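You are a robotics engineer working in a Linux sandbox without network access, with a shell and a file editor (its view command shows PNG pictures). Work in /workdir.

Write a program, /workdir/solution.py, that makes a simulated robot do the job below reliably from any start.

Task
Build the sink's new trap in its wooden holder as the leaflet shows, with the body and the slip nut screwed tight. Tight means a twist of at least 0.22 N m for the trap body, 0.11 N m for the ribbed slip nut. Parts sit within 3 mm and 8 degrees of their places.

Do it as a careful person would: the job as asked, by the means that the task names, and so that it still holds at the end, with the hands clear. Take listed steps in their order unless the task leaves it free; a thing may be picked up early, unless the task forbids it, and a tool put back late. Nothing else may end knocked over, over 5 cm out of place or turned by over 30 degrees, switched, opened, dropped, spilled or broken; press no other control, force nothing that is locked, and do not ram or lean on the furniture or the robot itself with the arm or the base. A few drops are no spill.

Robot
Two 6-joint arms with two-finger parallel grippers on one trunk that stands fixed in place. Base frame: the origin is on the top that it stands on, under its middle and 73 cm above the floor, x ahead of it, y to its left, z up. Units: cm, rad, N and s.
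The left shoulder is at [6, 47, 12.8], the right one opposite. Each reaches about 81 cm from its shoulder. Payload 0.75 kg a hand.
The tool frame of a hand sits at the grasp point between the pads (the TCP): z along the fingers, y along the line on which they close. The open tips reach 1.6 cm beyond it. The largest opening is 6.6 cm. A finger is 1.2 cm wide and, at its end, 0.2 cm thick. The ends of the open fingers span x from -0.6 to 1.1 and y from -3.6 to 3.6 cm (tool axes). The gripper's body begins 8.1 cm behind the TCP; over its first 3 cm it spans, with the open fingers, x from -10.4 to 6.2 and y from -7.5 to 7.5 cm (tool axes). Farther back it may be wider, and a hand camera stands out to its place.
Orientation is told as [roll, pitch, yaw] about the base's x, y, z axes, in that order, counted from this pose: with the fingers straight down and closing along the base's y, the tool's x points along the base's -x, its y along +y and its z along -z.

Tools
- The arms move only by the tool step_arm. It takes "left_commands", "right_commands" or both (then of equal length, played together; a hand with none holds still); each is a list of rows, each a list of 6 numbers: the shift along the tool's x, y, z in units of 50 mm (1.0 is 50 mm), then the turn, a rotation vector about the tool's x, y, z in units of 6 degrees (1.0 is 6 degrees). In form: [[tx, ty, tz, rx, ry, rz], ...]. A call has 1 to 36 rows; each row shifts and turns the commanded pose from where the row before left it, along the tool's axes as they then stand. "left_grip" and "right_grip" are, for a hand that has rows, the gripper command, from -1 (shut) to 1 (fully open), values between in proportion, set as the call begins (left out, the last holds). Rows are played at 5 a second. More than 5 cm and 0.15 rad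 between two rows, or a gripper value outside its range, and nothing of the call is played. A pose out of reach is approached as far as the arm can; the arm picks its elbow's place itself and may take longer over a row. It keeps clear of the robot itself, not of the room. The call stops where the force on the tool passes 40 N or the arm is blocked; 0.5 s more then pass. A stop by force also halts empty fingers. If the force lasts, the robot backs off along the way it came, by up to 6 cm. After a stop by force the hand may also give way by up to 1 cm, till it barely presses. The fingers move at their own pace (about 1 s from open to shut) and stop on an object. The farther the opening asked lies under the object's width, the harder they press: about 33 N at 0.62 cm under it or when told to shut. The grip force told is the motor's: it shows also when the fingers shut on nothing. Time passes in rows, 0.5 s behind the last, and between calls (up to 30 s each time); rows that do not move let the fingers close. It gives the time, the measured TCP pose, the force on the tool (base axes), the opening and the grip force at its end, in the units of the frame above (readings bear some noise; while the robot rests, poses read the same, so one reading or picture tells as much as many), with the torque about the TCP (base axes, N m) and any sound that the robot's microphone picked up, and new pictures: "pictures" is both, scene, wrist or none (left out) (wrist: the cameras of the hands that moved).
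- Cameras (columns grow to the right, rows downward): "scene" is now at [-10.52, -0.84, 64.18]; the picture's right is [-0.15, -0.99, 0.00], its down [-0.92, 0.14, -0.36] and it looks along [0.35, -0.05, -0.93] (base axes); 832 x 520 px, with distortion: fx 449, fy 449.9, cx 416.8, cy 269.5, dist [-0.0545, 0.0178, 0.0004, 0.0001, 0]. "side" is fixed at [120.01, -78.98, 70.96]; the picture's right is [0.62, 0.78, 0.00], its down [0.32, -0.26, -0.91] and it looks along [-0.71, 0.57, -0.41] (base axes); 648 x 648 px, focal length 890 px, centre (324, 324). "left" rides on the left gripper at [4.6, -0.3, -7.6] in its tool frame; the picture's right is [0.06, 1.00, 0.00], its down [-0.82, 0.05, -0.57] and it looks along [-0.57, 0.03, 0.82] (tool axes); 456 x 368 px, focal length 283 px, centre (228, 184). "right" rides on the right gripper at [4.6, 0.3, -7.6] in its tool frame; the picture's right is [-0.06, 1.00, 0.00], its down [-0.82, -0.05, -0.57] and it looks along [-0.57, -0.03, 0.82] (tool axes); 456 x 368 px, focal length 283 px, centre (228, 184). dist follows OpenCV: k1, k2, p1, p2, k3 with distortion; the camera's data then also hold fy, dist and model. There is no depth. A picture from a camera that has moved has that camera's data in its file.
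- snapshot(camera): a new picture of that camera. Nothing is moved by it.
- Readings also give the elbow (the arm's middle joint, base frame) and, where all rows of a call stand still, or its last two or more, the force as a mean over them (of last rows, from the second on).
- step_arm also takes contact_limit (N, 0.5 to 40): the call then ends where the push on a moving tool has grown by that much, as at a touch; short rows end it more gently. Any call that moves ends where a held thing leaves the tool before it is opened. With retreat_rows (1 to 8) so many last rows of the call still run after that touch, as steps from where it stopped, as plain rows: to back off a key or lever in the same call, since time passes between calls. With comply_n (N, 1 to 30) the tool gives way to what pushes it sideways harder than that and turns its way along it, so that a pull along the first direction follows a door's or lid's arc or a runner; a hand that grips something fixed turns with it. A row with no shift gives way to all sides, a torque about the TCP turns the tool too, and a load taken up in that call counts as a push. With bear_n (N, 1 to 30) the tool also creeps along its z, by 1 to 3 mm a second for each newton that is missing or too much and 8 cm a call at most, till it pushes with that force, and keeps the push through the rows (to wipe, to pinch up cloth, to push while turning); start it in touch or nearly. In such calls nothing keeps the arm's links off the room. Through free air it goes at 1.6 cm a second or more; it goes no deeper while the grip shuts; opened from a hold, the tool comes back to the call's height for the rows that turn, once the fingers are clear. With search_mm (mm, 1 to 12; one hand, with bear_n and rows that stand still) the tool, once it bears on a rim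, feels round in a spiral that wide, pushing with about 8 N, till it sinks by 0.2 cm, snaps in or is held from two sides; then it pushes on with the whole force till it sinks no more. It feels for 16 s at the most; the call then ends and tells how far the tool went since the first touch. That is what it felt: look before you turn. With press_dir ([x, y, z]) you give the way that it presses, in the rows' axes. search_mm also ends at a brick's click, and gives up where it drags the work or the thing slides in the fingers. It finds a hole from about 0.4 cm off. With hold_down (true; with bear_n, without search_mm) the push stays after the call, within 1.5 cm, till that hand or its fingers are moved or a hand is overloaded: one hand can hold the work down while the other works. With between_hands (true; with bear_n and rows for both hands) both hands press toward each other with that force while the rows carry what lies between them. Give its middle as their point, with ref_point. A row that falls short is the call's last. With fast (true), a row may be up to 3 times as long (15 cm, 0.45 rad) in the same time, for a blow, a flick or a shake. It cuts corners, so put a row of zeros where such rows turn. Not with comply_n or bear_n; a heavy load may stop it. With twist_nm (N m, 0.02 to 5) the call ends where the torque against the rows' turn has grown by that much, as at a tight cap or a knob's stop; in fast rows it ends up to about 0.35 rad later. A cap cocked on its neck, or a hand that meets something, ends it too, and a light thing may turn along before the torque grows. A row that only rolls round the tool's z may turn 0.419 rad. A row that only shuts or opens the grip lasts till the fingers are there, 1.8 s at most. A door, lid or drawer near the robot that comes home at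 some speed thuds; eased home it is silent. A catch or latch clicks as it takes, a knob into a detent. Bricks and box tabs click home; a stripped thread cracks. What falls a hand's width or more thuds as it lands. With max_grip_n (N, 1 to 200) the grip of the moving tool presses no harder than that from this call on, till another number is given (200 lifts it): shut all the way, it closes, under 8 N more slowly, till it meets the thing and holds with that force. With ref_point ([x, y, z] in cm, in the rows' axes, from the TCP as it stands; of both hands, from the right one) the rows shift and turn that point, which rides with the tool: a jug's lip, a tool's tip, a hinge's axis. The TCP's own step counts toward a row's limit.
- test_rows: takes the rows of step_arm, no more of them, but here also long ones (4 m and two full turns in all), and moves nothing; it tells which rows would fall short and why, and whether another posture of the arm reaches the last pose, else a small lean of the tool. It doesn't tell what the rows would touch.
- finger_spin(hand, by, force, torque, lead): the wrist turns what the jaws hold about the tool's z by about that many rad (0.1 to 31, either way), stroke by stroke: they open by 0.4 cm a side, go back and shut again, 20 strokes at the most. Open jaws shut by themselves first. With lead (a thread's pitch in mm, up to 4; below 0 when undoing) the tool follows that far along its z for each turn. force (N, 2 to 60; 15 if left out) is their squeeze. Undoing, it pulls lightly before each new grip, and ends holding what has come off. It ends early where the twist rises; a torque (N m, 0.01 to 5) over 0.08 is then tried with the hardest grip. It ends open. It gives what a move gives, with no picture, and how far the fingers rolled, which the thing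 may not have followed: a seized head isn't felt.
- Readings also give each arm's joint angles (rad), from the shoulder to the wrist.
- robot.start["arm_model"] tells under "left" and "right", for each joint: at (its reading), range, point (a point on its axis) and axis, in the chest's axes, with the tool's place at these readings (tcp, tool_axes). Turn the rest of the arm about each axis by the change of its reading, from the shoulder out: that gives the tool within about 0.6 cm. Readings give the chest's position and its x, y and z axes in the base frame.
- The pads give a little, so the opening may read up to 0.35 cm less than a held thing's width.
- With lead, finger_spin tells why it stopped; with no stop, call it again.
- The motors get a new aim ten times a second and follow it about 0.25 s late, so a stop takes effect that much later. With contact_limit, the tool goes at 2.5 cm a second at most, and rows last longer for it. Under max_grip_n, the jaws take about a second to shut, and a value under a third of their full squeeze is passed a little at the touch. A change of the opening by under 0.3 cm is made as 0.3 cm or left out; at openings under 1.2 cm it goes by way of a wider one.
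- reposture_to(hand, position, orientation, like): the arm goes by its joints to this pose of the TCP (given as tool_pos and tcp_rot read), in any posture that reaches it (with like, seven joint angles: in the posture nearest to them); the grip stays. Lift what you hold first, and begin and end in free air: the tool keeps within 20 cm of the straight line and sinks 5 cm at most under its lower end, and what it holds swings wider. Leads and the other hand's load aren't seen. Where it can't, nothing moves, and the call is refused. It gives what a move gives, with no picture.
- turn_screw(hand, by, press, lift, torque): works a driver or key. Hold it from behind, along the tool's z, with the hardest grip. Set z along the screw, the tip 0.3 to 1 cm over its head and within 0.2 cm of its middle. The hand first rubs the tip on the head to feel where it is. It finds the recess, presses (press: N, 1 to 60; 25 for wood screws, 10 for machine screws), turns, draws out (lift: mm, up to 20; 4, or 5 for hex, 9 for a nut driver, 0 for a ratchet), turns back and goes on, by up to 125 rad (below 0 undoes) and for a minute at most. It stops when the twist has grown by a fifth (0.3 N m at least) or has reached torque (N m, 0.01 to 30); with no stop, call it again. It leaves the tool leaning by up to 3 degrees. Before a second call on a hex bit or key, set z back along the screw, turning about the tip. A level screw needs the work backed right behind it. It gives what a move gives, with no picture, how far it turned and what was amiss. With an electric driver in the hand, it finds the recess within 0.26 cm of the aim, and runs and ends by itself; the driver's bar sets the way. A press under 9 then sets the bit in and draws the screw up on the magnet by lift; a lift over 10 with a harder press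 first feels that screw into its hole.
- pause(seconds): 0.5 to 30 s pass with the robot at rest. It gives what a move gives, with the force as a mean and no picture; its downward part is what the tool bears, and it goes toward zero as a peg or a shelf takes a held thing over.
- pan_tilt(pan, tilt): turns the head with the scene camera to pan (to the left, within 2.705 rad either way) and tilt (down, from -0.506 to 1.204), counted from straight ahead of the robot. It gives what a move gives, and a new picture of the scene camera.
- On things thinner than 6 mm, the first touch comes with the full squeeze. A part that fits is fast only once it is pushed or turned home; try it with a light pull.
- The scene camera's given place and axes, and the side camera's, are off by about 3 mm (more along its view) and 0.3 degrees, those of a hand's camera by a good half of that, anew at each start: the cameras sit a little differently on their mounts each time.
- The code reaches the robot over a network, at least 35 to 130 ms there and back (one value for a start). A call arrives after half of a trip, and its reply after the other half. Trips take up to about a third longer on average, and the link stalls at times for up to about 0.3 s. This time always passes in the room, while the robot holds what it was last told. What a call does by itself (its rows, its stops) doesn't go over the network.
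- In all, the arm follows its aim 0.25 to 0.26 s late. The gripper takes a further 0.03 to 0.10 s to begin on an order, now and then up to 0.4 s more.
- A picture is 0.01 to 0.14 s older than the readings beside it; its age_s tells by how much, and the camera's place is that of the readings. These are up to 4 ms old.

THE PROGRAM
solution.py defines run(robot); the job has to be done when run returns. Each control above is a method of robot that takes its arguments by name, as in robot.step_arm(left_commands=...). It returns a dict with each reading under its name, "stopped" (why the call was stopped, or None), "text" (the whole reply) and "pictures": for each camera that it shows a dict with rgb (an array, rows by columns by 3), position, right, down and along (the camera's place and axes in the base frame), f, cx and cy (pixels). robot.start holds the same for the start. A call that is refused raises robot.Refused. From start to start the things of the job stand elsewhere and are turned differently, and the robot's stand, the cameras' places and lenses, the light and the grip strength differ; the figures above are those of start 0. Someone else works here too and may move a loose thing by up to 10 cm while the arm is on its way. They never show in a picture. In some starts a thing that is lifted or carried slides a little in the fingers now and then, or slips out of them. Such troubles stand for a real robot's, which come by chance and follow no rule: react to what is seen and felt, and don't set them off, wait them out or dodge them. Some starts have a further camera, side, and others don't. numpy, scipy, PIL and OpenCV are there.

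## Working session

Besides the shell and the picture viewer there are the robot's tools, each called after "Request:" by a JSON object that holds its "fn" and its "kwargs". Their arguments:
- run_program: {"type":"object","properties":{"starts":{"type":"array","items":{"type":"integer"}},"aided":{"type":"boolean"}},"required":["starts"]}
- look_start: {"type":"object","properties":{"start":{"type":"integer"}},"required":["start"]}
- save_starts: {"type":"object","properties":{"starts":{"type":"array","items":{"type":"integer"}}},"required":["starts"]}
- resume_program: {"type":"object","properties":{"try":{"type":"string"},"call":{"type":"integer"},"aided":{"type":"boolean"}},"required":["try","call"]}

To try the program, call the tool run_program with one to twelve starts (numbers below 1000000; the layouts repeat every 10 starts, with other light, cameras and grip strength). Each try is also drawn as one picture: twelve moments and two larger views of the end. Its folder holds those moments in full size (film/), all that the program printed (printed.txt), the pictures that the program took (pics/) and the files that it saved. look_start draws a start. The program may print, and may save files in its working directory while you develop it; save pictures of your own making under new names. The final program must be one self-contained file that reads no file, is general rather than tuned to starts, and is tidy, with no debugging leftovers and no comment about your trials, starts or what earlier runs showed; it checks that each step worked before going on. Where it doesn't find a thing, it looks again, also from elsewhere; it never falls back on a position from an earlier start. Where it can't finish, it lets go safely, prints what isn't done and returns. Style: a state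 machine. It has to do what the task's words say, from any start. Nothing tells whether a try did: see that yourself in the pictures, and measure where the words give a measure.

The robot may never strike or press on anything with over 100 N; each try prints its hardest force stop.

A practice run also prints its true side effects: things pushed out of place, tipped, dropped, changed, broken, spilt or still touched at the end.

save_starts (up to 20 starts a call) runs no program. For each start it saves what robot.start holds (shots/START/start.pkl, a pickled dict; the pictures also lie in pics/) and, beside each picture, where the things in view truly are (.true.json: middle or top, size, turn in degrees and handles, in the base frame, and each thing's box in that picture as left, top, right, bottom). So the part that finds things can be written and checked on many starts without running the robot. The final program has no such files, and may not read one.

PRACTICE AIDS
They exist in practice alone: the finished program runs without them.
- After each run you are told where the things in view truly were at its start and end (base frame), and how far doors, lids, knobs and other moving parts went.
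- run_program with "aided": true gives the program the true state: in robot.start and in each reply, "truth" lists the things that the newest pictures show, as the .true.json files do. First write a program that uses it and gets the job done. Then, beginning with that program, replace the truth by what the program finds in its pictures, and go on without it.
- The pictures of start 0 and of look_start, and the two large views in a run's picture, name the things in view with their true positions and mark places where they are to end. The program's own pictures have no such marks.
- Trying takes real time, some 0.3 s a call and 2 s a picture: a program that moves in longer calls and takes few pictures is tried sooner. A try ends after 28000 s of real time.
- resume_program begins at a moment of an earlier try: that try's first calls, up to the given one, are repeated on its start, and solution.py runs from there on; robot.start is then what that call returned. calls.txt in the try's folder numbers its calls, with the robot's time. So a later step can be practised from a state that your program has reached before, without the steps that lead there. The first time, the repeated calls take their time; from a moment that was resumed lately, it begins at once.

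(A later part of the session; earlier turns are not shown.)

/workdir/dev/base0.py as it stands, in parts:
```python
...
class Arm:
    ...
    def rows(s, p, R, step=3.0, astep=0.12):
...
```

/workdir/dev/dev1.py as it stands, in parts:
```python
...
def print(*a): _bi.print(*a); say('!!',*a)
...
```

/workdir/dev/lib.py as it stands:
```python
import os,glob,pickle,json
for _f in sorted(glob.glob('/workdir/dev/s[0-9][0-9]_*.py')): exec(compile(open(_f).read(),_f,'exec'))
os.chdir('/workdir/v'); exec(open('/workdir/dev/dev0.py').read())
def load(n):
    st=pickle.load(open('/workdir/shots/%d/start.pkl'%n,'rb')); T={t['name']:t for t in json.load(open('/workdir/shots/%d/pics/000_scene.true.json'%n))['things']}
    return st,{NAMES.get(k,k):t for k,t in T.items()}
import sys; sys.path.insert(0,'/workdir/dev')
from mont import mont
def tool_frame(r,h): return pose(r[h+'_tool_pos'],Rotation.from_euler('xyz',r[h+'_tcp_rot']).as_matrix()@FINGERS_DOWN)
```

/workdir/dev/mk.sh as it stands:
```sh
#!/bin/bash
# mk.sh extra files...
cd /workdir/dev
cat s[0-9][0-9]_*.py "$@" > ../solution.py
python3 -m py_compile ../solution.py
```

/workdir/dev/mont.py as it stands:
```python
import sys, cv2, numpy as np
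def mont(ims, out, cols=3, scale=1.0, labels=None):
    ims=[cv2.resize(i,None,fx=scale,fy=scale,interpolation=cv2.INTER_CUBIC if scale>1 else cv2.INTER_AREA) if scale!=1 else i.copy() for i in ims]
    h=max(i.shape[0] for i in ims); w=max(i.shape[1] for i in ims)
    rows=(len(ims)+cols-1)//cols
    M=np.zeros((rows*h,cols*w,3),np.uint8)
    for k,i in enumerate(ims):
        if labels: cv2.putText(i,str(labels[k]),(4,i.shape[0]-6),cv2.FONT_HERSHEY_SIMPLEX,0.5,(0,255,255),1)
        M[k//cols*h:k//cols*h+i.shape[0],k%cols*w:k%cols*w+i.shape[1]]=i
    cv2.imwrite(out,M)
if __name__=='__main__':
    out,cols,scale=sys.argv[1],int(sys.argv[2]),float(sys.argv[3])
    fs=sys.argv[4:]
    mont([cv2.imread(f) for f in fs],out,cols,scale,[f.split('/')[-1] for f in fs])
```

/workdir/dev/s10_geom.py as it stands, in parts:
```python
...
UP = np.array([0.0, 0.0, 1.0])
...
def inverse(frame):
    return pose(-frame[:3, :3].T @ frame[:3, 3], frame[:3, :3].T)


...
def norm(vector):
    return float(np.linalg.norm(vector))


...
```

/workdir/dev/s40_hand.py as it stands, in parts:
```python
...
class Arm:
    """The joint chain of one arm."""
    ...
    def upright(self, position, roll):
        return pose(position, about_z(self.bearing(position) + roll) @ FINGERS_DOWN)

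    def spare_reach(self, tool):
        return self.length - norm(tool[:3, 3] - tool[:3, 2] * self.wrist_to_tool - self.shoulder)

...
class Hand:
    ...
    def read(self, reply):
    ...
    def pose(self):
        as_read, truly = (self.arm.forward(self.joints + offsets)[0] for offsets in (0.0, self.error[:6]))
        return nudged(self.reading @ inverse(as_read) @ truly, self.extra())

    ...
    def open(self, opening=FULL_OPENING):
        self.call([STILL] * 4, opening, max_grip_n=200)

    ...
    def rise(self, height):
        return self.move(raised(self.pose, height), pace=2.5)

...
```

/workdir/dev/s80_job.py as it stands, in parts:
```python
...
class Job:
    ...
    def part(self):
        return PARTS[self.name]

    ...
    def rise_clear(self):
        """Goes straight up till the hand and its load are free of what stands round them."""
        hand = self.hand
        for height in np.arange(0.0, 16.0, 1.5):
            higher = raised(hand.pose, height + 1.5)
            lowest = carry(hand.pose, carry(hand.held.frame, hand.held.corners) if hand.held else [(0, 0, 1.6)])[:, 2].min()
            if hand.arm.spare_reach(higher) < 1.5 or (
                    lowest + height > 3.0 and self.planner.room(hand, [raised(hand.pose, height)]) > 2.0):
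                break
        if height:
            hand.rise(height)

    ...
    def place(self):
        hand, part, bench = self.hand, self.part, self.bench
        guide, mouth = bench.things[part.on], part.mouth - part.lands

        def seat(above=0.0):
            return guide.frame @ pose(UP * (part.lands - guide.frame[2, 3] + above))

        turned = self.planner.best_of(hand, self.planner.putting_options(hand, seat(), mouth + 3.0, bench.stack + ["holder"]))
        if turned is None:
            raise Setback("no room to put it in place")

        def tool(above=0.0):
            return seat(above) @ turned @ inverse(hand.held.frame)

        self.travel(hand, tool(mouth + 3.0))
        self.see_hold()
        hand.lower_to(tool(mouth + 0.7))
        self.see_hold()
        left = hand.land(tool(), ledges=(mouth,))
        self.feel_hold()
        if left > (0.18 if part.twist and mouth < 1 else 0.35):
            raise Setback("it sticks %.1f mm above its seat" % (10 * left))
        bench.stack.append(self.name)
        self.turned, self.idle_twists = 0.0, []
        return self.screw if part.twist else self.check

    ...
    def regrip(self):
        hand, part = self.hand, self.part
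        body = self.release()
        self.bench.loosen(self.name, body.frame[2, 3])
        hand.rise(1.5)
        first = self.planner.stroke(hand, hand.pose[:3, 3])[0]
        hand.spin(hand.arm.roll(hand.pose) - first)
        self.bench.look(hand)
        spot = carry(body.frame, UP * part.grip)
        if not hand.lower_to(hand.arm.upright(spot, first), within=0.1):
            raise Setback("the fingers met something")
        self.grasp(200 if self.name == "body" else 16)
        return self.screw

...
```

View /workdir/v/m.jpg

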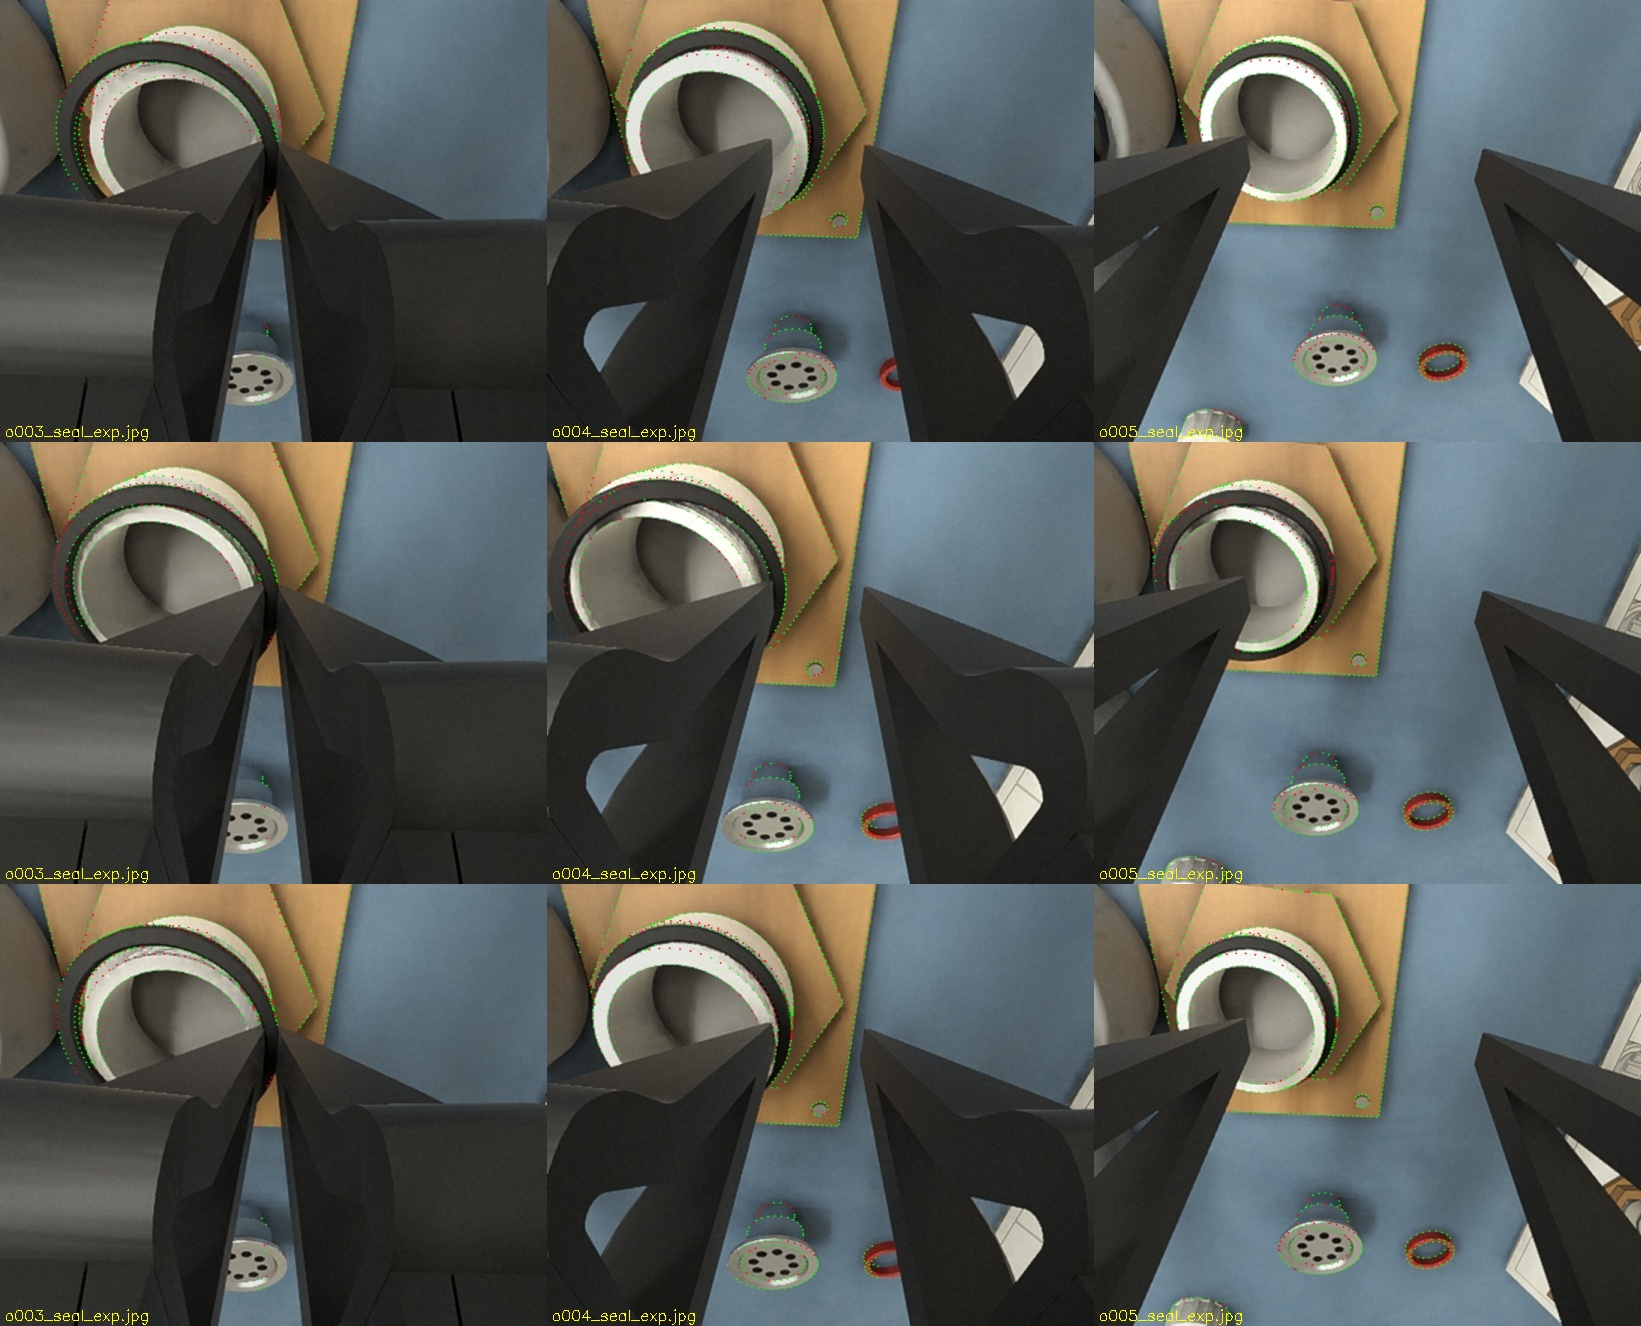

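```bash
cd /workdir/dev; cat > j1.py <<'E'
import pickle,sys,numpy as np
np.set_printoptions(suppress=True,linewidth=200,precision=1)
for d in sys.argv[1:]:
    J=pickle.load(open('/workdir/runs/%s/joints.pkl'%d,'rb')); prev=None
    for j in J:
        step=(j['cmd']-prev)*1000 if prev is not None else np.zeros(6); prev=j['cmd']
        print(j['n'],'step',step,'lag',(j['cmd']-j['got'])*1000,'F',j['push'],len(j['rows']))
    print(J[-1]['joints'],J[-1]['got'])
E
python3 j1.py 030_start4 035_start4
```

```text
70 step [0. 0. 0. 0. 0. 0.] lag [  0.6 -11.2  -6.6  13.8  -9.5  -8.1] F -1.2 24
72 step [ -8.1   5.2  29.8  13.6 -42.9  -7. ] lag [-5.4 -9.2  4.3 13.6 -8.4 -6.7] F 1.8 6
73 step [  9.    5.3   6.   -0.1 -11.3   2.5] lag [ 3.5 -6.6  0.1 13.3 -3.8 -4. ] F 2.6 4
74 step [ 1.8  2.3  2.1 -0.  -4.4  2. ] lag [ 3.3 -7.4  0.4 13.7 -5.2 -2.3] F 1.0 2
76 step [ -0.4   6.2   8.6  -0.2 -14.8   0.2] lag [ 2.9 -7.2  4.9 13.1 -6.  -2.7] F 1.8 3
77 step [-0.6 -0.3  9.1 -0.1 -8.8 -0.2] lag [ 1.9 -6.7 -2.1 13.5 -1.3 -2.1] F 1.7 2
78 step [-0.8  4.7  0.8 -0.1 -5.6 -0.5] lag [ 1.4 -2.  -2.3 13.2 -3.9 -2.5] F 5.3 2
79 step [-0.   1.5  2.7 -0.  -4.2  0.2] lag [ 1.7 -1.5  2.7 12.8 -7.4 -1.9] F 7.3 1
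81 step [0. 0. 0. 0. 0. 0.] lag [ 3.3 -0.2  2.7 14.4 -5.5 -2.9] F 0.4 4
83 step [ -3.3 -31.7 -86.9 -13.4 121.5  -2.1] lag [ -0.8 -33.2 -12.2  17.8   0.3  -4.7] F -1.8 4
84 step [0. 0. 0. 0. 0. 0.] lag [ -1.1 -31.4 -12.4  17.8  -1.3  -4.9] F -3.0 4
[ 1.4  0.5  1.3 -0.1  1.4 -0.1] [ 1.4  0.5  1.3 -0.1  1.4 -0.1]
70 step [0. 0. 0. 0. 0. 0.] lag [ -0.2  -3.6 -18.6  18.1   1.6 -11.4] F -0.3 24
72 step [  1.    6.6  27.1  10.3 -42.1  -6.4] lag [ 0.5 -6.6  2.3 15.2 -6.8 -5.3] F 1.5 6
73 step [  1.1   4.6   8.2  -0.1 -12.7   1.7] lag [ 1.3 -8.6  6.5 15.4 -9.8 -2.5] F 1.5 3
74 step [ 1.   1.   5.2 -0.1 -6.2  1.3] lag [ 1.9 -8.3  0.8 15.9 -7.3 -2.3] F 1.0 2
75 step [  0.8   3.6 -12.6   0.   -1.    0.9] lag [  1.9  -8.4 -10.7  13.2  -8.2  -2.6] F -0.1 3
77 step [-0.9  4.3 11.4 -0.1 -5.8 -0.6] lag [-0.2 -4.4 -1.1 13.7 -1.7 -4.2] F 1.6 4
78 step [-7.7 -1.1 10.4 -0.1 -9.4 -1.2] lag [-6.3 -7.2  2.5 14.3 -6.5 -6.2] F 2.7 3
79 step [-0.3  1.8  5.6 -0.1 -7.4  0.1] lag [-4.4 -4.2 -1.  12.1 -5.2 -3.9] F 2.6 2
80 step [ 0.7  3.9  2.2 -0.1 -6.   0.9] lag [-4.4 -4.5  2.6 12.1 -8.5 -2.8] F 2.2 2
81 step [ 0.2  2.   5.4 -0.1 -7.3  0.5] lag [-4.6 -2.   0.8 11.5 -5.3 -4. ] F 3.9 2
82 step [-0.3  1.6  6.  -0.1 -7.6  0. ] lag [-3.6 -2.   3.7  9.3 -7.3 -0.4] F 6.3 2
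83 step [-0.   1.5  2.6 -0.1 -4.2  0.2] lag [-4.2  0.6  4.2 11.1 -8.2 -1.4] F 9.2 1
85 step [0. 0. 0. 0. 0. 0.] lag [11.8  1.5  4.4 22.9 -3.4 -3.1] F 3.1 4
87 step [-11.8 -35.1 -86.  -21.4 118.6  -3.3] lag [ -3.7 -34.3  -6.3  12.2  -6.3  -4.5] F -2.6 5
88 step [0. 0. 0. 0. 0. 0.] lag [ -3.5 -33.4  -4.   12.2  -9.5  -4.1] F -3.5 4
[ 1.4  0.5  1.3 -0.1  1.4 -0.1] [ 1.4  0.5  1.3 -0.1  1.4 -0.1]
```

```bash
cd /workdir/dev; mv patch.py patch_seal.py; python3 - <<'E'
s=open('s80_job.py').read()
s=s.replace('''            return seat(above) @ turned @ inverse(hand.held.frame)
''','''            aside = UP[[0, 2, 1]] * np.sign(hand.held.frame[1, 3]) * 0.12 * (self.name == "seal")
            return seat(above) @ turned @ inverse(hand.held.frame) @ pose(aside)
''')
s=s.replace("if left > (0.18 if part.twist and mouth < 1 else 0.35):","if left > (0.28 if part.twist and mouth < 1 else 0.4):")
s=s.replace("        hand.rise(1.5)\n","        hand.rise(3.0)\n")
s=s.replace("        if height:\n            hand.rise(height)","        hand.rise(height + 2.0)")
open('s80_job.py','w').write(s)
E
echo "setback 4" > stop.txt; ./mk.sh dev0.py dev1.py
```

```text
(no output)
```

Request:
{"fn": "run_program", "kwargs": {"starts": [1,2], "aided": true}}

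```text
start 1: the program ran to its end; ended at 625 s after 408 calls; force stops 0; side effects: trap waste is still touched; picture: runs/037_start1/film.png
truly, at the start (base frame, cm): trap cup middle [4.5, 11.6, 3.0], turned -155.0 degrees; black seal middle [16.1, 28.0, 1.4], turned -59.0 degrees; inlet pipe middle [15.2, 14.5, 3.8], turned -157.0 degrees; red washer middle [10.1, -10.2, 0.4], turned 46.0 degrees; steel waste fitting middle [7.0, -18.3, 2.0], turned -90.0 degrees; trap body middle [27.1, 45.0, 3.4], turned 58.0 degrees; ribbed slip nut middle [19.2, -14.9, 1.2], turned 44.0 degrees; trap leaflet middle [37.6, 14.2, 13.3], turned -91.0 degrees; seal rest middle [16.1, 28.0, 0.6], turned -59.0 degrees
truly, at the end (base frame, cm): trap cup middle [16.0, 5.0, 3.6], turned -153.0 degrees; black seal middle [16.0, 5.0, 5.4], turned -5.0 degrees; inlet pipe middle [16.0, 5.0, 13.9], turned -170.0 degrees; red washer middle [16.0, 5.0, 12.8], turned -53.0 degrees; steel waste fitting middle [7.6, -20.4, 11.8], turned -90.0 degrees; trap body middle [14.8, 5.3, 9.0], turned 167.0 degrees; ribbed slip nut middle [16.0, 5.0, 12.4], turned 58.0 degrees; seal rest middle [16.1, 28.0, 0.6], turned -59.0 degrees; trap leaflet middle [37.6, 14.2, 13.3], turned -91.0 degrees
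body: twist 0.35 N m
nut: twist 0.44 N m
setback while at set_down (fitting): no free spot on the table
setback while at set_down (fitting): no free spot on the table
setback while at set_down (fitting): no free spot on the table
setback while at set_down (fitting): no free spot on the table

start 2: the program ran to its end; ended at 239 s after 177 calls; force stops 0; side effects: trap body is still touched; picture: runs/037_start2/film.png
truly, at the start (base frame, cm): trap cup middle [21.5, 21.4, 3.0], turned -66.0 degrees; black seal middle [20.1, 33.6, 1.4], turned -100.0 degrees; inlet pipe middle [23.1, -7.6, 3.8], turned -167.0 degrees; red washer middle [2.8, 22.1, 0.4], turned 19.0 degrees; steel waste fitting middle [15.6, -29.1, 2.0], turned -6.0 degrees; trap body middle [4.4, 30.7, 3.4], turned -10.0 degrees; ribbed slip nut middle [4.5, -22.9, 1.2], turned 102.0 degrees; seal rest middle [20.1, 33.6, 0.6], turned -100.0 degrees; trap leaflet middle [40.7, 12.9, 13.3], turned -86.0 degrees
truly, at the end (base frame, cm): trap cup middle [11.0, 10.0, 3.6], turned -92.0 degrees; black seal middle [11.0, 10.0, 5.4], turned -161.0 degrees; inlet pipe middle [23.1, -7.6, 3.8], turned -167.0 degrees; red washer middle [2.8, 22.1, 0.4], turned 19.0 degrees; steel waste fitting middle [15.6, -29.1, 2.0], turned -6.0 degrees; trap body middle [12.3, 10.9, 11.7], turned 0.0 degrees; ribbed slip nut middle [4.5, -22.9, 1.2], turned 102.0 degrees; seal rest middle [20.0, 33.7, 0.6], turned -100.0 degrees; trap leaflet middle [40.7, 12.9, 13.3], turned -86.0 degrees
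setback while at place (cup): it sticks 11.9 mm above its seat
setback while at place (cup): it sticks 12.1 mm above its seat
setback while at place (cup): it sticks 12.2 mm above its seat
setback while at place (body): the held part is not seen as expected
```

```bash
cd /workdir/runs; cat 037_start2/log.txt | cut -c1-230
```

```text
== cup survey call 0 t 0 real 0 cpu 0 left  
      move l reach 21 z 26 roll 0.0 sag [ 2.3  2.6 -0.6] [ 0.5 -0.3  0.2] miss [ 3.3  1.  -0.6]
      move r reach 21 z 26 roll 0.0 sag [ 1.5 -0.9  1.7] [-0.  -0.4 -0.7] miss [ 1.8 -0.   1.7]
      scan 1 ['cup', 'seal', 'body', 'pipe', 'washer', 'nut', 'fitting'] -> holder [11.4  9.8 -0. ] 0.60 rest [20.3 33.  -0. ] 0.64 washer [ 3.2 21.6  0. ] 0.84 cup [21.8 20.9 -0. ] 0.73 body [ 3.4 30.2 -0. ] 0.84 pipe [23.3 -7.7 
== cup choose call 3 t 8 real 15 cpu 7 left  true [21.5, 21.4] z0.0 yaw -66.0 tilt 0
      mount True [ 4.64 -0.13 -7.36]
      move l reach 31 z 17 roll 0.0 sag [-5.5  3.9 -7.4] [1.  0.9 0.4] miss [ 3.   6.  -7.4]
   look 2 l holder 0.83/449 cup 0.80/98 pipe 0.73/66 nut 0.77/69 fitting 0.80/20 | d 4.9mm 2.5deg 1.5s
      move l reach 35 z 12 roll 1.1 sag [-7.1  4.4 -6.9] [1.1 1.3 0. ] miss [ 4.1  7.3 -7.1]
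   look 3 l holder 0.78/540 pipe 0.72/54 | d 0.9mm 0.2deg 0.1s
      move l reach 33 z 14 roll -0.6 sag [ 0.   1.  -6.7] [ 1.   0.9 -0.1] miss [ 0.9  0.3 -6.9]
   look 4 l holder 0.88/513 washer 0.40/55 nut 0.78/40 fitting 0.78/9 | d 0.9mm 0.3deg 0.2s
== cup pick call 14 t 30 real 40 cpu 10 left est [21.98 21.07  0.  ] 0.0deg true [21.5, 21.4] z0.0 yaw -66.0 tilt 0
      move l reach 23 z 9 roll -0.0 sag [ 1.3  0.4 -0. ] [ 0.9  0.2 -0.9] miss [ 1.  -0.8 -0.2]
   look 5 l holder 0.98/42 rest 0.69/70 cup 0.83/226 pipe 0.55/11 seal 0.89/130 | d 2.0mm 0.3deg 0.2s
      yaw True 53.3
      move l reach 30 z 12 roll 0.0 sag [-5.3  0.7 -3.3] [ 0.9  0.6 -0.2] miss [-2.4  4.9 -3.4]
   look 6 l holder 0.86/106 cup 0.90/184 pipe 0.60/35 | d 0.4mm 0.2deg 0.1s
      lower [0.2 0.3 0.3] mm F1.3 
   look 7 l holder 0.88/78 cup 0.92/214 pipe 0.59/17 | d 0.2mm 0.1deg 0.1s
      lower [ 0.2 -0.4  0.7] mm F2.1 
   look 8 l holder 0.87/45 cup 0.81/281 pipe 0.64/11 | d 0.4mm 0.0deg 0.1s
      shut w5.59
      move l reach 30 z 13 roll 0.0 sag [-3.7  3.2 -6.7] [ 0.9  1.6 -0.2] miss [ 0.6  6.9 -6.8]
      rise 6.5 reach 31: [-3.8  3.1 58.1] [ 0.9  1.7 -0.2]
   look 9 l [cup 0.82/267 at [0.22 0.02 6.06] ax [ 0.2 -0. ]] holder 0.85/104 pipe 0.54/13 | d 0.3mm 0.0deg 0.1s
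== cup place call 31 t 54 real 69 cpu 11 left  true [21.6, 22.0] z5.7 yaw -57.0 tilt 2
      move l reach 38 z 11 roll 0.0 sag [-5.3  4.5 -4.8] [1.1 1.4 0.3] miss [ 4.4  7.6 -4.9]
   look 10 l [cup 0.82/267 at [0.22 0.03 6.07] ax [ 0.2 -0.1]] holder 0.79/127 pipe 0.66/64 nut 0.83/47 | d 0.5mm 0.2deg 0.1s
      lower [-0.7  1.  -1.2] mm F1.6 
   look 11 l [cup 0.84/267 at [0.22 0.03 6.06] ax [ 0.1 -0.3]] holder 0.87/145 pipe 0.69/35 nut 0.76/25 | d 0.4mm 0.1deg 0.1s
      land (-0.6 -0.1 17.1|1) (-0.7 -0.8 14.5|2) (-0.0 -0.4 12.2|2) (0.3 -0.5 11.9|11)
!! setback while at place (cup): it sticks 11.9 mm above its seat
== cup recover call 44 t 68 real 92 cpu 11 left  true [11.0, 10.0] z1.7 yaw -80.0 tilt 1
      move l reach 38 z 13 roll 0.0 sag [ -4.7   3.5 -13.8] [ 0.9  2.3 -0. ] miss [  3.4   7.7 -13.8]
      rise 5.0 reach 38: [-4.7  3.5 36. ] [ 0.9  2.3 -0. ]
== cup place call 45 t 70 real 95 cpu 11 left  true [11.3, 10.6] z5.3 yaw -81.0 tilt 2
      move l reach 38 z 11 roll 0.0 sag [1.  2.3 1.3] [1.3 0.4 0. ] miss [3.6 0.1 1.2]
   look 12 l [cup 0.83/255 at [0.1  0.02 6.04] ax [ 1.6 -0.1]] holder 0.87/119 pipe 0.67/86 nut 0.85/81 | d 0.2mm 0.1deg 0.1s
      lower [-0.   0.4 -2.1] mm F-0.4 
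   look 13 l [cup 0.84/255 at [0.1  0.02 6.04] ax [ 1.7 -0.1]] holder 0.90/155 pipe 0.60/35 nut 0.47/15 | d 0.3mm 0.1deg 0.2s
      land (0.5 -1.3 16.8|0) (0.8 -2.8 15.1|1) (-0.1 0.0 12.1|6) (-0.1 0.0 12.1|8)
!! setback while at place (cup): it sticks 12.1 mm above its seat
== cup recover call 58 t 82 real 115 cpu 12 left  true [11.0, 10.0] z1.7 yaw -81.0 tilt 0
      move l reach 38 z 13 roll 0.0 sag [ -5.2   3.7 -14.1] [1.  2.3 0.1] miss [  3.5   8.4 -14.2]
      rise 5.0 reach 38: [-5.3  3.6 35.7] [1.  2.4 0.1]
== cup place call 59 t 84 real 118 cpu 12 left  true [11.3, 10.7] z5.2 yaw -81.0 tilt 2
      move l reach 38 z 11 roll 0.0 sag [-1.4  3.5 -1.9] [1.1 0.5 0. ] miss [ 4.3  2.7 -2.1]
   look 14 l [cup 0.81/248 at [0.05 0.02 6.04] ax [ 2.3 -0.1]] holder 0.87/119 pipe 0.68/68 nut 0.76/51 | d 0.3mm 0.1deg 0.1s
      lower [-0.3  0.2  0.5] mm F2.2 
   look 15 l [cup 0.84/249 at [0.04 0.02 6.04] ax [2.3 0. ]] holder 0.91/155 pipe 0.53/36 nut 0.57/14 | d 0.4mm 0.0deg 0.1s
      land (0.2 -0.0 19.6|1) (0.2 -0.2 17.0|2) (0.1 0.1 15.0|1) (-0.3 -0.2 12.5|2) (-0.1 -0.3 12.2|8)
!! setback while at place (cup): it sticks 12.2 mm above its seat
== cup recover call 72 t 96 real 138 cpu 12 left  true [11.0, 10.0] z1.7 yaw -81.0 tilt 0
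      move l reach 38 z 13 roll 0.0 sag [ -5.9   3.3 -15. ] [ 0.9  2.2 -0.1] miss [  2.9   8.8 -15. ]
      rise 5.0 reach 38: [-5.9  3.2 34.8] [ 0.9  2.3 -0. ]
== cup set_down call 73 t 98 real 140 cpu 12 left  true [11.2, 10.7] z5.1 yaw -81.0 tilt 2
      move l reach 34 z 10 roll -0.5 sag [-7.4  4.6 -9.1] [1.3 1.7 0.9] miss [ 8.5  6.8 -9.2]
   look 16 l [cup 0.77/243 at [0.   0.03 6.04] ax [ 2.8 -0.2]]  | d 0.0mm 0.0deg 0.1s
      lower [0.5 0.3 0.5] mm F2.2 
      land (-0.5 0.0 2.5|2) (-0.2 0.7 0.6|9) (-0.3 0.6 0.7|11)
      move l reach 34 z 13 roll -0.5 sag [ -8.1   4.1 -15.3] [1.2 2.6 0.1] miss [  6.7   6.2 -15.6]
      rise 6.5 reach 34: [-8.2  4.  49.4] [1.1 2.6 0.2]
   look 17 l holder 0.62/8 cup 0.92/191 | d 2.0mm 0.2deg 0.1s
== cup choose call 85 t 116 real 162 cpu 13 left  true [-6.4, 15.2] z0.0 yaw -140.0 tilt 0
== cup pick call 86 t 116 real 162 cpu 13 left est [-6.2  15.06  0.  ] 0.0deg true [-6.4, 15.2] z0.0 yaw -140.0 tilt 0
      move l reach 27 z 9 roll -0.0 sag [-2.7  1.3 -6.9] [ 1.3  1.5 -0.4] miss [ 2.3  2.2 -7. ]
   look 18 l holder 0.27/41 washer 0.69/161 cup 0.85/236 | d 0.2mm 0.1deg 0.2s
      yaw True 39.9
      move l reach 34 z 13 roll -0.5 sag [-8.   2.4 -9.9] [1.3 1.8 0.5] miss [  5.1   6.8 -10. ]
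   look 19 l holder 0.67/9 cup 0.90/187 | d 0.3mm 0.1deg 0.1s
      lower [ 0.8 -0.3 -1.6] mm F2.8 
   look 20 l cup 0.91/216 | d 0.2mm 0.1deg 0.1s
      lower [ 0.5  0.1 -1.2] mm F1.2 
   look 21 l cup 0.87/284 | d 0.3mm 0.1deg 0.1s
      shut w5.60
      move l reach 34 z 12 roll -0.5 sag [ -8.5   4.7 -16.2] [1.4 2.8 0.1] miss [  9.7   8.6 -16.3]
      rise 6.5 reach 34: [-8.6  4.6 48.6] [1.4 2.8 0.1]
   look 22 l [cup 0.79/271 at [0.2  0.01 5.89] ax [0.6 0. ]] holder 0.62/13 | d 0.8mm 0.2deg 0.1s
== cup place call 106 t 141 real 187 cpu 14 left  true [-5.4, 15.9] z4.7 yaw -140.0 tilt 3
      move l reach 38 z 11 roll -0.1 sag [-7.3  1.4 -8.8] [1.3 0.9 0. ] miss [ 1.3  8.7 -8.8]
   look 23 l [cup 0.86/270 at [0.2  0.02 5.88] ax [ 0.6 -0.1]] holder 0.81/162 pipe 0.75/24 nut 0.88/17 | d 0.6mm 0.1deg 0.2s
      lower [-0.6  0.2 -1.2] mm F2.0 
   look 24 l [cup 0.85/232 at [0.21 0.01 6.69] ax [ 0.5 -0.1]] holder 0.90/159 nut 0.69/13 | d 0.2mm 0.0deg 0.4s
      land (-0.3 0.1 10.7|2) (-0.0 -0.4 8.0|2) (-0.0 -0.3 2.1|2) (0.1 -0.2 1.0|6) (0.1 -0.2 0.9|10)
== cup check call 121 t 161 real 212 cpu 15 left  true [11.0, 10.0] z0.6 yaw -92.0 tilt 0
      move l reach 38 z 12 roll -0.1 sag [ -6.4   3.7 -12.4] [1.2 2.  0.1] miss [  2.6   7.  -12.7]
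      rise 5.0 reach 38: [-6.5  3.6 37.3] [1.1 2.1 0.1]
   look 25 l holder 0.89/282 pipe 0.74/53 nut 0.89/18 cup 0.93/195 | d 0.3mm 0.1deg 0.2s
== seal choose call 124 t 165 real 216 cpu 15 left est [-0.01 -0.    0.65] 0.2deg true [11.0, 10.0] z0.6 yaw -92.0 tilt 0
== seal pick call 125 t 165 real 217 cpu 15 left est [20.61 33.3   1.2 ] 0.0deg true [20.1, 33.6] z1.2 yaw -100.0 tilt 0
      open 1.40 w1.37
      move l reach 19 z 9 roll 0.4 sag [0.6 3.5 1.1] [ 0.9 -0.3 -0.3] miss [2.3 2.5 0.8]
   look 26 l rest 0.62/72 seal 0.85/259 | d 1.3mm 0.1deg 0.1s
      lower [0.6 0.1 0.5] mm F2.8 
   look 27 l rest 0.77/71 seal 0.85/262 | d 0.3mm 0.1deg 0.1s
      lower [-0.7 -0.2  1. ] mm F0.8 
   look 28 l rest 0.85/72 seal 0.77/301 | d 0.3mm 0.1deg 0.1s
      shut w0.29
      move l reach 18 z 9 roll 0.4 sag [-4.4  3.  -3.3] [ 0.8  0.3 -0.1] miss [-2.   5.2 -3.8]
      rise 6.5 reach 19: [-4.6  2.8 61.6] [ 0.8  0.3 -0.1]
   look 29 l [seal 0.71/238 at [ 0.33 -2.65  1.64] ax [1.2 0.5]] rest 0.65/75 | d 0.9mm 0.2deg 0.1s
== seal place call 140 t 191 real 239 cpu 15 left  true [19.8, 34.1] z7.1 yaw -101.0 tilt 1
      move l reach 37 z 11 roll 0.1 sag [-6.2  5.9 -5.2] [1.5 1.1 0.8] miss [ 4.7  7.8 -6.1]
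   look 30 l [seal 0.71/240 at [ 0.31 -2.66  1.66] ax [1.2 0.7]] holder 0.86/143 pipe 0.95/19 cup 0.85/107 | d 1.0mm 0.2deg 0.1s
      lower [-0.2 -0.3 -1.4] mm F1.9 
   look 31 l [seal 0.69/240 at [ 0.31 -2.67  1.7 ] ax [0.8 1.4]] holder 0.87/127 cup 0.90/136 | d 0.4mm 0.0deg 0.1s
      land (0.1 0.7 5.4|3) (-0.1 0.1 2.1|2) (0.0 -0.1 0.9|2) (0.1 -0.1 -1.0|6) (0.3 -0.3 -1.0|9)
== seal check call 155 t 209 real 264 cpu 16 left  true [10.9, 10.0] z6.5 yaw -161.0 tilt 1
      open 2.60 w2.58
      move l reach 37 z 13 roll 0.1 sag [ -6.1   4.3 -13.1] [1.3 1.9 0.2] miss [  2.8   6.9 -13.4]
      rise 5.0 reach 38: [-6.2  4.2 36.6] [1.2 2.  0.2]
   look 32 l holder 0.89/207 pipe 0.80/71 cup 0.74/141 seal 0.75/142 | d 0.3mm 0.1deg 0.1s
== body choose call 158 t 214 real 269 cpu 16 left est [-0.04 -0.07  5.18] 0.2deg true [11.0, 10.0] z5.2 yaw -161.0 tilt 0
== body pick call 159 t 214 real 270 cpu 16 left est [ 3.45 30.24 -0.  ] 0.0deg true [4.4, 30.7] z0.0 yaw -10.0 tilt 0
      move l reach 17 z 13 roll -0.0 sag [-0.7  3.2 -1.2] [1.4 0.3 0.8] miss [ 3.1  0.4 -1.7]
   look 33 l holder 0.86/201 rest 0.87/15 washer 0.84/109 body 0.80/233 cup 0.92/115 seal 0.73/66 | d 1.6mm 0.3deg 0.2s
      lower [-0.3  0.6  1.1] mm F3.1 
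   look 34 l holder 0.83/203 washer 0.83/120 body 0.79/262 cup 0.95/83 seal 0.70/54 | d 0.3mm 0.1deg 0.2s
      lower [0.1 0.2 0.2] mm F1.7 
   look 35 l holder 0.84/203 washer 0.66/103 body 0.78/327 cup 0.84/25 | d 0.1mm 0.0deg 0.1s
      shut w3.94
      move l reach 16 z 13 roll -0.0 sag [-8.5  3.1 -8.2] [1.4 1.7 0.2] miss [ 6.  10.  -8.3]
      rise 6.5 reach 17: [-8.7  2.8 56.6] [1.4 1.8 0.1]
   look 36 l [body 0.74/281 at [0.04 0.02 6.81] ax [-0.1 -0.1]] holder 0.90/146 rest 0.74/19 cup 0.85/33 seal 0.77/26 | d 0.1mm 0.1deg 0.2s
== body place call 174 t 235 real 289 cpu 17 left  true [4.9, 31.6] z5.5 yaw -10.0 tilt 2
      move l reach 37 z 16 roll -0.1 sag [-6.9  0.6 -6.1] [ 1.5  0.9 -0.1] miss [ 1.1  8.5 -6.1]
   look 37 l [body 0.31/280 at [0.04 0.02 6.81] ax [-0.1 -0.1]] holder 0.76/103 nut 0.90/78 fitting 0.67/48 | d 1.0mm 0.2deg 0.4s
!! setback while at place (body): the held part is not seen as expected
== body recover call 177 t 238 real 294 cpu 17 left  true [12.3, 10.9] z8.1 yaw 0.0 tilt 3
END todo ['body', 'pipe', 'washer', 'nut', 'fitting'] setbacks {'cup': 3, 'body': 1} calls 177 t 238 real 294
```

```bash
cd /workdir/runs; grep -E "==|!!|STOP|test|scan" 037_start1/log.txt | cut -c1-200
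```

```text
== cup survey call 0 t 0 real 0 cpu 0 left  
      scan 1 ['cup', 'seal', 'body', 'pipe', 'washer', 'nut', 'fitting'] -> holder [16.   4.8 -0. ] 0.84 rest [16.2 27.8  0. ] 0.57 body [26.6 43.6 -0. ] 0.78 cup [ 4.6 11.4 -0. ] 0.73 nut [ 19.2 -15.
== cup choose call 3 t 8 real 14 cpu 8 left  true [4.5, 11.6] z0.0 yaw -155.0 tilt 0
== cup pick call 14 t 31 real 40 cpu 11 left est [ 4.28 11.73 -0.  ] 0.0deg true [4.5, 11.6] z0.0 yaw -155.0 tilt 0
== cup place call 31 t 54 real 68 cpu 12 left  true [4.9, 12.2] z5.5 yaw -155.0 tilt 1
== cup check call 50 t 74 real 98 cpu 13 left  true [16.0, 5.0] z0.6 yaw -148.0 tilt 0
== seal choose call 53 t 77 real 102 cpu 13 left est [ 0.01 -0.03  0.63] 0.4deg true [16.0, 5.0] z0.6 yaw -148.0 tilt 0
== seal pick call 54 t 77 real 103 cpu 13 left est [16.04 28.17  1.2 ] 0.0deg true [16.1, 28.0] z1.2 yaw -59.0 tilt 0
== seal place call 70 t 102 real 129 cpu 14 left  true [15.9, 28.4] z7.2 yaw -58.0 tilt 1
== seal check call 81 t 116 real 152 cpu 14 left  true [16.0, 5.0] z6.8 yaw 1.0 tilt 2
== body choose call 84 t 120 real 158 cpu 14 left est [0.07 0.02 5.16] 0.9deg true [16.1, 5.0] z5.2 yaw -2.0 tilt 0
== body pick call 85 t 120 real 158 cpu 14 left est [26.56 43.62 -0.  ] 0.0deg true [27.1, 45.0] z0.0 yaw 58.0 tilt 0
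== body place call 100 t 145 real 180 cpu 15 left  true [26.5, 44.9] z5.9 yaw 58.0 tilt 1
== body screw call 113 t 161 real 203 cpu 16 left  true [17.3, 5.1] z6.3 yaw 0.0 tilt 1
== body regrip call 116 t 167 real 211 cpu 16 left  true [15.0, 4.4] z6.2 yaw -147.0 tilt 1
== body screw call 125 t 181 real 224 cpu 16 left  true [14.9, 4.3] z6.2 yaw -147.0 tilt 0
== body regrip call 129 t 192 real 240 cpu 16 left  true [16.7, 3.9] z6.0 yaw -61.0 tilt 0
== body screw call 139 t 207 real 254 cpu 17 left  true [16.6, 3.9] z6.0 yaw -61.0 tilt 0
== body regrip call 143 t 219 real 276 cpu 17 left  true [17.2, 5.6] z5.7 yaw 25.0 tilt 0
== body screw call 152 t 233 real 289 cpu 17 left  true [17.2, 5.5] z5.8 yaw 25.0 tilt 0
      STOP 156 stopped in row 5 (left hand): the torque grew by the amount asked; the commanded pose is now the measured one
!! body: twist 0.35 N m
== body check call 159 t 249 real 320 cpu 17 left  true [14.7, 5.3] z5.6 yaw 169.0 tilt 1
== pipe choose call 162 t 253 real 324 cpu 18 left est [-0.03 -0.02  5.65] 0.4deg true [14.8, 5.2] z5.6 yaw 170.0 tilt 0
== pipe pick call 163 t 253 real 324 cpu 18 left est [15.3 14.6 -0. ] 0.0deg true [15.2, 14.5] z0.0 yaw -157.0 tilt 0
== pipe place call 178 t 276 real 343 cpu 19 left  true [15.1, 14.9] z5.9 yaw -157.0 tilt 1
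== pipe check call 196 t 296 real 366 cpu 20 left  true [16.0, 4.9] z10.2 yaw -167.0 tilt 0
== washer choose call 199 t 300 real 370 cpu 20 left est [-0.03 -0.05 10.24] 0.3deg true [16.0, 4.9] z10.2 yaw -167.0 tilt 0
== washer pick call 200 t 300 real 371 cpu 20 left est [  9.98 -10.32  -0.  ] 0.0deg true [10.1, -10.2] z0.0 yaw 46.0 tilt 0
== washer place call 215 t 327 real 393 cpu 21 left  true [10.0, -10.0] z5.4 yaw 47.0 tilt 1
== washer check call 240 t 358 real 430 cpu 22 left  true [16.0, 5.0] z12.4 yaw -52.0 tilt 1
== nut choose call 243 t 362 real 437 cpu 22 left est [-0.05  0.07 12.39] 0.6deg true [16.0, 5.0] z12.4 yaw -47.0 tilt 0
== nut pick call 255 t 384 real 457 cpu 25 right est [ 19.23 -15.16   0.  ] 0.0deg true [19.2, -14.9] z0.0 yaw 44.0 tilt 0
== nut set_down call 270 t 408 real 476 cpu 25 right  true [19.2, -15.2] z5.7 yaw 44.0 tilt 1
== nut choose call 282 t 422 real 494 cpu 26 right est [-0.03 -0.02 12.45] 1.2deg true [16.0, 5.0] z12.4 yaw -47.0 tilt 0
== nut pick call 284 t 426 real 497 cpu 26 left est [ 9.  -8.9  0. ] 0.0deg true [9.0, -8.7] z0.0 yaw 44.0 tilt 0
== nut place call 300 t 453 real 520 cpu 27 left  true [9.1, -8.6] z5.0 yaw 44.0 tilt 1
== nut screw call 327 t 483 real 564 cpu 28 left  true [16.1, 4.9] z12.1 yaw 66.0 tilt 0
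== nut regrip call 330 t 488 real 579 cpu 28 left  true [16.0, 5.0] z12.0 yaw -83.0 tilt 0
== nut screw call 339 t 503 real 595 cpu 29 left  true [16.1, 4.9] z12.0 yaw -83.0 tilt 1
== nut regrip call 343 t 512 real 623 cpu 29 left  true [16.0, 5.0] z11.7 yaw 3.0 tilt 0
== nut screw call 353 t 528 real 642 cpu 29 left  true [15.9, 5.0] z11.7 yaw 3.0 tilt 1
== nut regrip call 357 t 537 real 667 cpu 29 left  true [16.0, 5.0] z11.5 yaw 88.0 tilt 0
== nut screw call 367 t 552 real 684 cpu 30 left  true [16.1, 4.9] z11.5 yaw 88.0 tilt 0
== nut regrip call 371 t 567 real 727 cpu 30 left  true [16.1, 5.2] z11.3 yaw 173.0 tilt 1
== nut screw call 380 t 582 real 743 cpu 30 left  true [15.9, 5.0] z11.3 yaw 173.0 tilt 0
      STOP 382 stopped in row 14 (left hand): the torque grew by the amount asked; the commanded pose is now the measured one
!! nut: twist 0.44 N m
== nut check call 385 t 592 real 768 cpu 30 left  true [16.0, 5.1] z11.2 yaw 58.0 tilt 1
== fitting choose call 388 t 596 real 772 cpu 31 left est [ 0.03 -0.04 11.2 ] 0.2deg true [16.0, 5.0] z11.2 yaw 58.0 tilt 0
== fitting pick call 390 t 600 real 776 cpu 31 right est [  6.86 -18.36   0.  ] 0.0deg true [7.0, -18.3] z0.0 yaw -90.0 tilt 0
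== fitting set_down call 405 t 621 real 795 cpu 31 right  true [7.1, -18.8] z5.7 yaw -90.0 tilt 1
!! setback while at set_down (fitting): no free spot on the table
== fitting recover call 405 t 621 real 795 cpu 32 right  true [7.1, -18.8] z5.7 yaw -90.0 tilt 1
== fitting set_down call 406 t 622 real 797 cpu 32 right  true [7.3, -19.4] z7.0 yaw -90.0 tilt 2
!! setback while at set_down (fitting): no free spot on the table
== fitting recover call 406 t 622 real 797 cpu 32 right  true [7.3, -19.4] z7.0 yaw -90.0 tilt 2
== fitting set_down call 407 t 624 real 799 cpu 32 right  true [7.5, -19.9] z8.2 yaw -90.0 tilt 4
!! setback while at set_down (fitting): no free spot on the table
== fitting recover call 407 t 624 real 799 cpu 32 right  true [7.5, -19.9] z8.2 yaw -90.0 tilt 4
== fitting set_down call 408 t 625 real 801 cpu 32 right  true [7.6, -20.4] z9.5 yaw -90.0 tilt 5
!! setback while at set_down (fitting): no free spot on the table
== fitting recover call 408 t 625 real 801 cpu 32 right  true [7.6, -20.4] z9.5 yaw -90.0 tilt 5
```

```bash
cd /workdir/dev; cat > j2.py <<'E'
import pickle,sys,numpy as np
np.set_printoptions(suppress=True,linewidth=200,precision=1)
for d in sys.argv[1:]:
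  JJ=pickle.load(open('/workdir/runs/%s/joints.pkl'%d,'rb'))
  for side in ('left','right'):
    J=[j for j in JJ if j['side']==side]; rows=[]
    for a,b in zip(J,J[1:]):
        if b['stopped'] or 'screw' in b['tag'] or abs(b['push'])>4.5: continue
        sh=np.array([6,47 if side=='left' else -47]); reach=np.linalg.norm(b['aim'][:2,3]-sh)
        rows.append((reach,b['cmd']-a['cmd'],b['cmd']-b['got'],len(b['rows'])))
    print(d,side,len(rows))
    for k in range(6):
        s='  j%d '%k
        for lo,hi in ((10,25),(25,35),(35,43),(43,60)):
            for sg in (1,-1):
                v=np.array([r[2][k] for r in rows if lo<=r[0]<hi and r[1][k]*sg>(0.012 if k in (1,) else 0.012) and r[3]<=9])*1000
                s+=' %s%5.1f~%4.1f(%2d)'%('+' if sg>0 else '-',np.median(v),v.std(),len(v)) if len(v) else ' '*16
            s+=' |'
        print(s)
E
python3 j2.py 037_start1 037_start2; cat > r1.py <<'E'
exec(open('/workdir/dev/lib.py').read())
st,T=load(1); a=Arm(st,'right'); print(a.length,a.wrist_to_tool,a.shoulder,a.points,a.axes)
for z in (2,7,13,18,22,25,28): print(z,[r for r in np.arange(40,65,0.5) if a.spare_reach(a.upright(np.array([6,-47+r,z]),0))>1][-1])
E
python3 r1.py
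```

```text
037_start1 left 219
  j0                                  |                                 |                 - -8.3~ 0.0( 1) | +  1.7~ 0.1( 2) - -5.2~ 0.0( 1) |
  j1  +  7.3~ 4.0( 7) -  1.5~ 0.8( 2) | +  9.4~ 0.0( 1) - -9.4~ 0.0( 1) | +  6.4~ 1.3( 3)                 | +  4.2~ 8.9( 9) --17.0~ 6.9(15) |
  j2  +  2.7~ 1.5( 4) --19.1~ 0.8( 2) | +  7.8~ 0.8( 2) --10.5~ 0.0( 1) | +  3.0~ 0.0( 1) --16.7~ 0.0( 1) | + 11.7~ 8.7(46) - -6.8~15.1(21) |
  j3  +-12.2~ 0.0( 1)                 |                                 |                                 | + 15.9~ 1.5( 2) -  8.3~ 0.8( 3) |
  j4  + 12.3~ 5.7( 2) -  6.8~ 3.1( 8) | + -0.9~ 0.0( 1) - -2.6~ 1.4( 4) | +  3.9~ 0.0( 1) -  4.9~ 2.1( 4) | +  0.5~ 7.1(17) - -6.4~ 8.6(55) |
  j5                  - 10.9~ 0.0( 1) |                                 | + -2.6~ 0.0( 1)                 | + -1.1~ 5.3( 6) --12.8~ 5.0( 4) |
037_start1 right 34
  j0                                  |                                 | +  3.2~ 0.0( 1)                 |                                 |
  j1                                  | + 10.2~ 2.8( 6) - -8.0~ 4.1( 5) | +  5.6~ 2.8( 2) --13.9~ 0.0( 1) |                                 |
  j2                                  | + -0.7~ 3.3( 4) --15.9~ 4.2( 5) |                 --16.1~ 2.5( 2) |                                 |
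  j3                                  |                 -  5.7~ 0.0( 1) |                 - 10.6~ 0.0( 1) |                                 |
  j4                                  | +  3.5~ 2.4( 5) -  1.3~ 2.9( 9) | +  0.2~ 0.0( 1) - -0.2~ 1.7( 4) |                                 |
  j5                                  |                                 | +  3.9~ 0.0( 1)                 |                                 |
037_start2 left 110
  j0  +  9.9~ 3.1( 2)                 |                 --11.4~ 0.0( 1) | +  2.5~ 1.1( 2)                 |                                 |
  j1  + 10.2~ 6.0( 5) -  3.9~ 3.2( 2) | + -5.4~ 6.3( 6) --21.7~ 3.4( 4) | + -3.8~ 2.4( 8) --22.5~ 4.0( 5) |                                 |
  j2  + -5.0~ 4.9( 5) --24.0~ 6.2( 2) | + -5.4~ 5.9( 7) --28.4~ 8.4( 5) | + -5.6~ 6.9(10) --23.7~ 5.2( 7) |                                 |
  j3                  - 19.5~ 4.0( 2) | + 24.4~ 0.1( 2) - 19.5~ 3.4( 3) | + 27.5~ 1.9( 6) - 18.0~ 2.2( 5) |                                 |
  j4  +  1.5~ 3.7( 2) - -2.3~ 5.4( 8) | +  2.8~ 3.8( 5) -  0.7~ 3.5(11) | +  3.6~ 3.0( 5) - -0.0~ 4.7(11) |                                 |
  j5  +-20.7~ 0.0( 1)                 | +-14.0~ 2.1( 2) --19.1~ 4.2( 2) | + -6.6~ 2.6( 2) --16.7~ 2.2( 3) |                                 |
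037_start2 right 0
  j0                                  |                                 |                                 |                                 |
  j1                                  |                                 |                                 |                                 |
  j2                                  |                                 |                                 |                                 |
  j3                                  |                                 |                                 |                                 |
  j4                                  |                                 |                                 |                                 |
  j5                                  |                                 |                                 |                                 |
60.57966403988678 19.973389797563556 [  5.98 -46.99  12.8 ] [[  5.98 -46.99   8.  ]
 [  5.98 -46.99  12.8 ]
 [ 12.54 -39.02  41.59]
 [ 25.27 -23.59  41.37]
 [ 31.62 -15.88  41.25]
 [ 31.49 -16.02  30.78]] [[ 0.    0.    1.  ]
 [-0.77  0.64  0.  ]
 [-0.77  0.64  0.  ]
 [ 0.64  0.77 -0.01]
 [-0.77  0.64  0.  ]
 [-0.01 -0.01 -1.  ]]
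2 58.5
7 57.5
13 56.0
18 54.0
22 51.5
25 50.0
28 48.0
```

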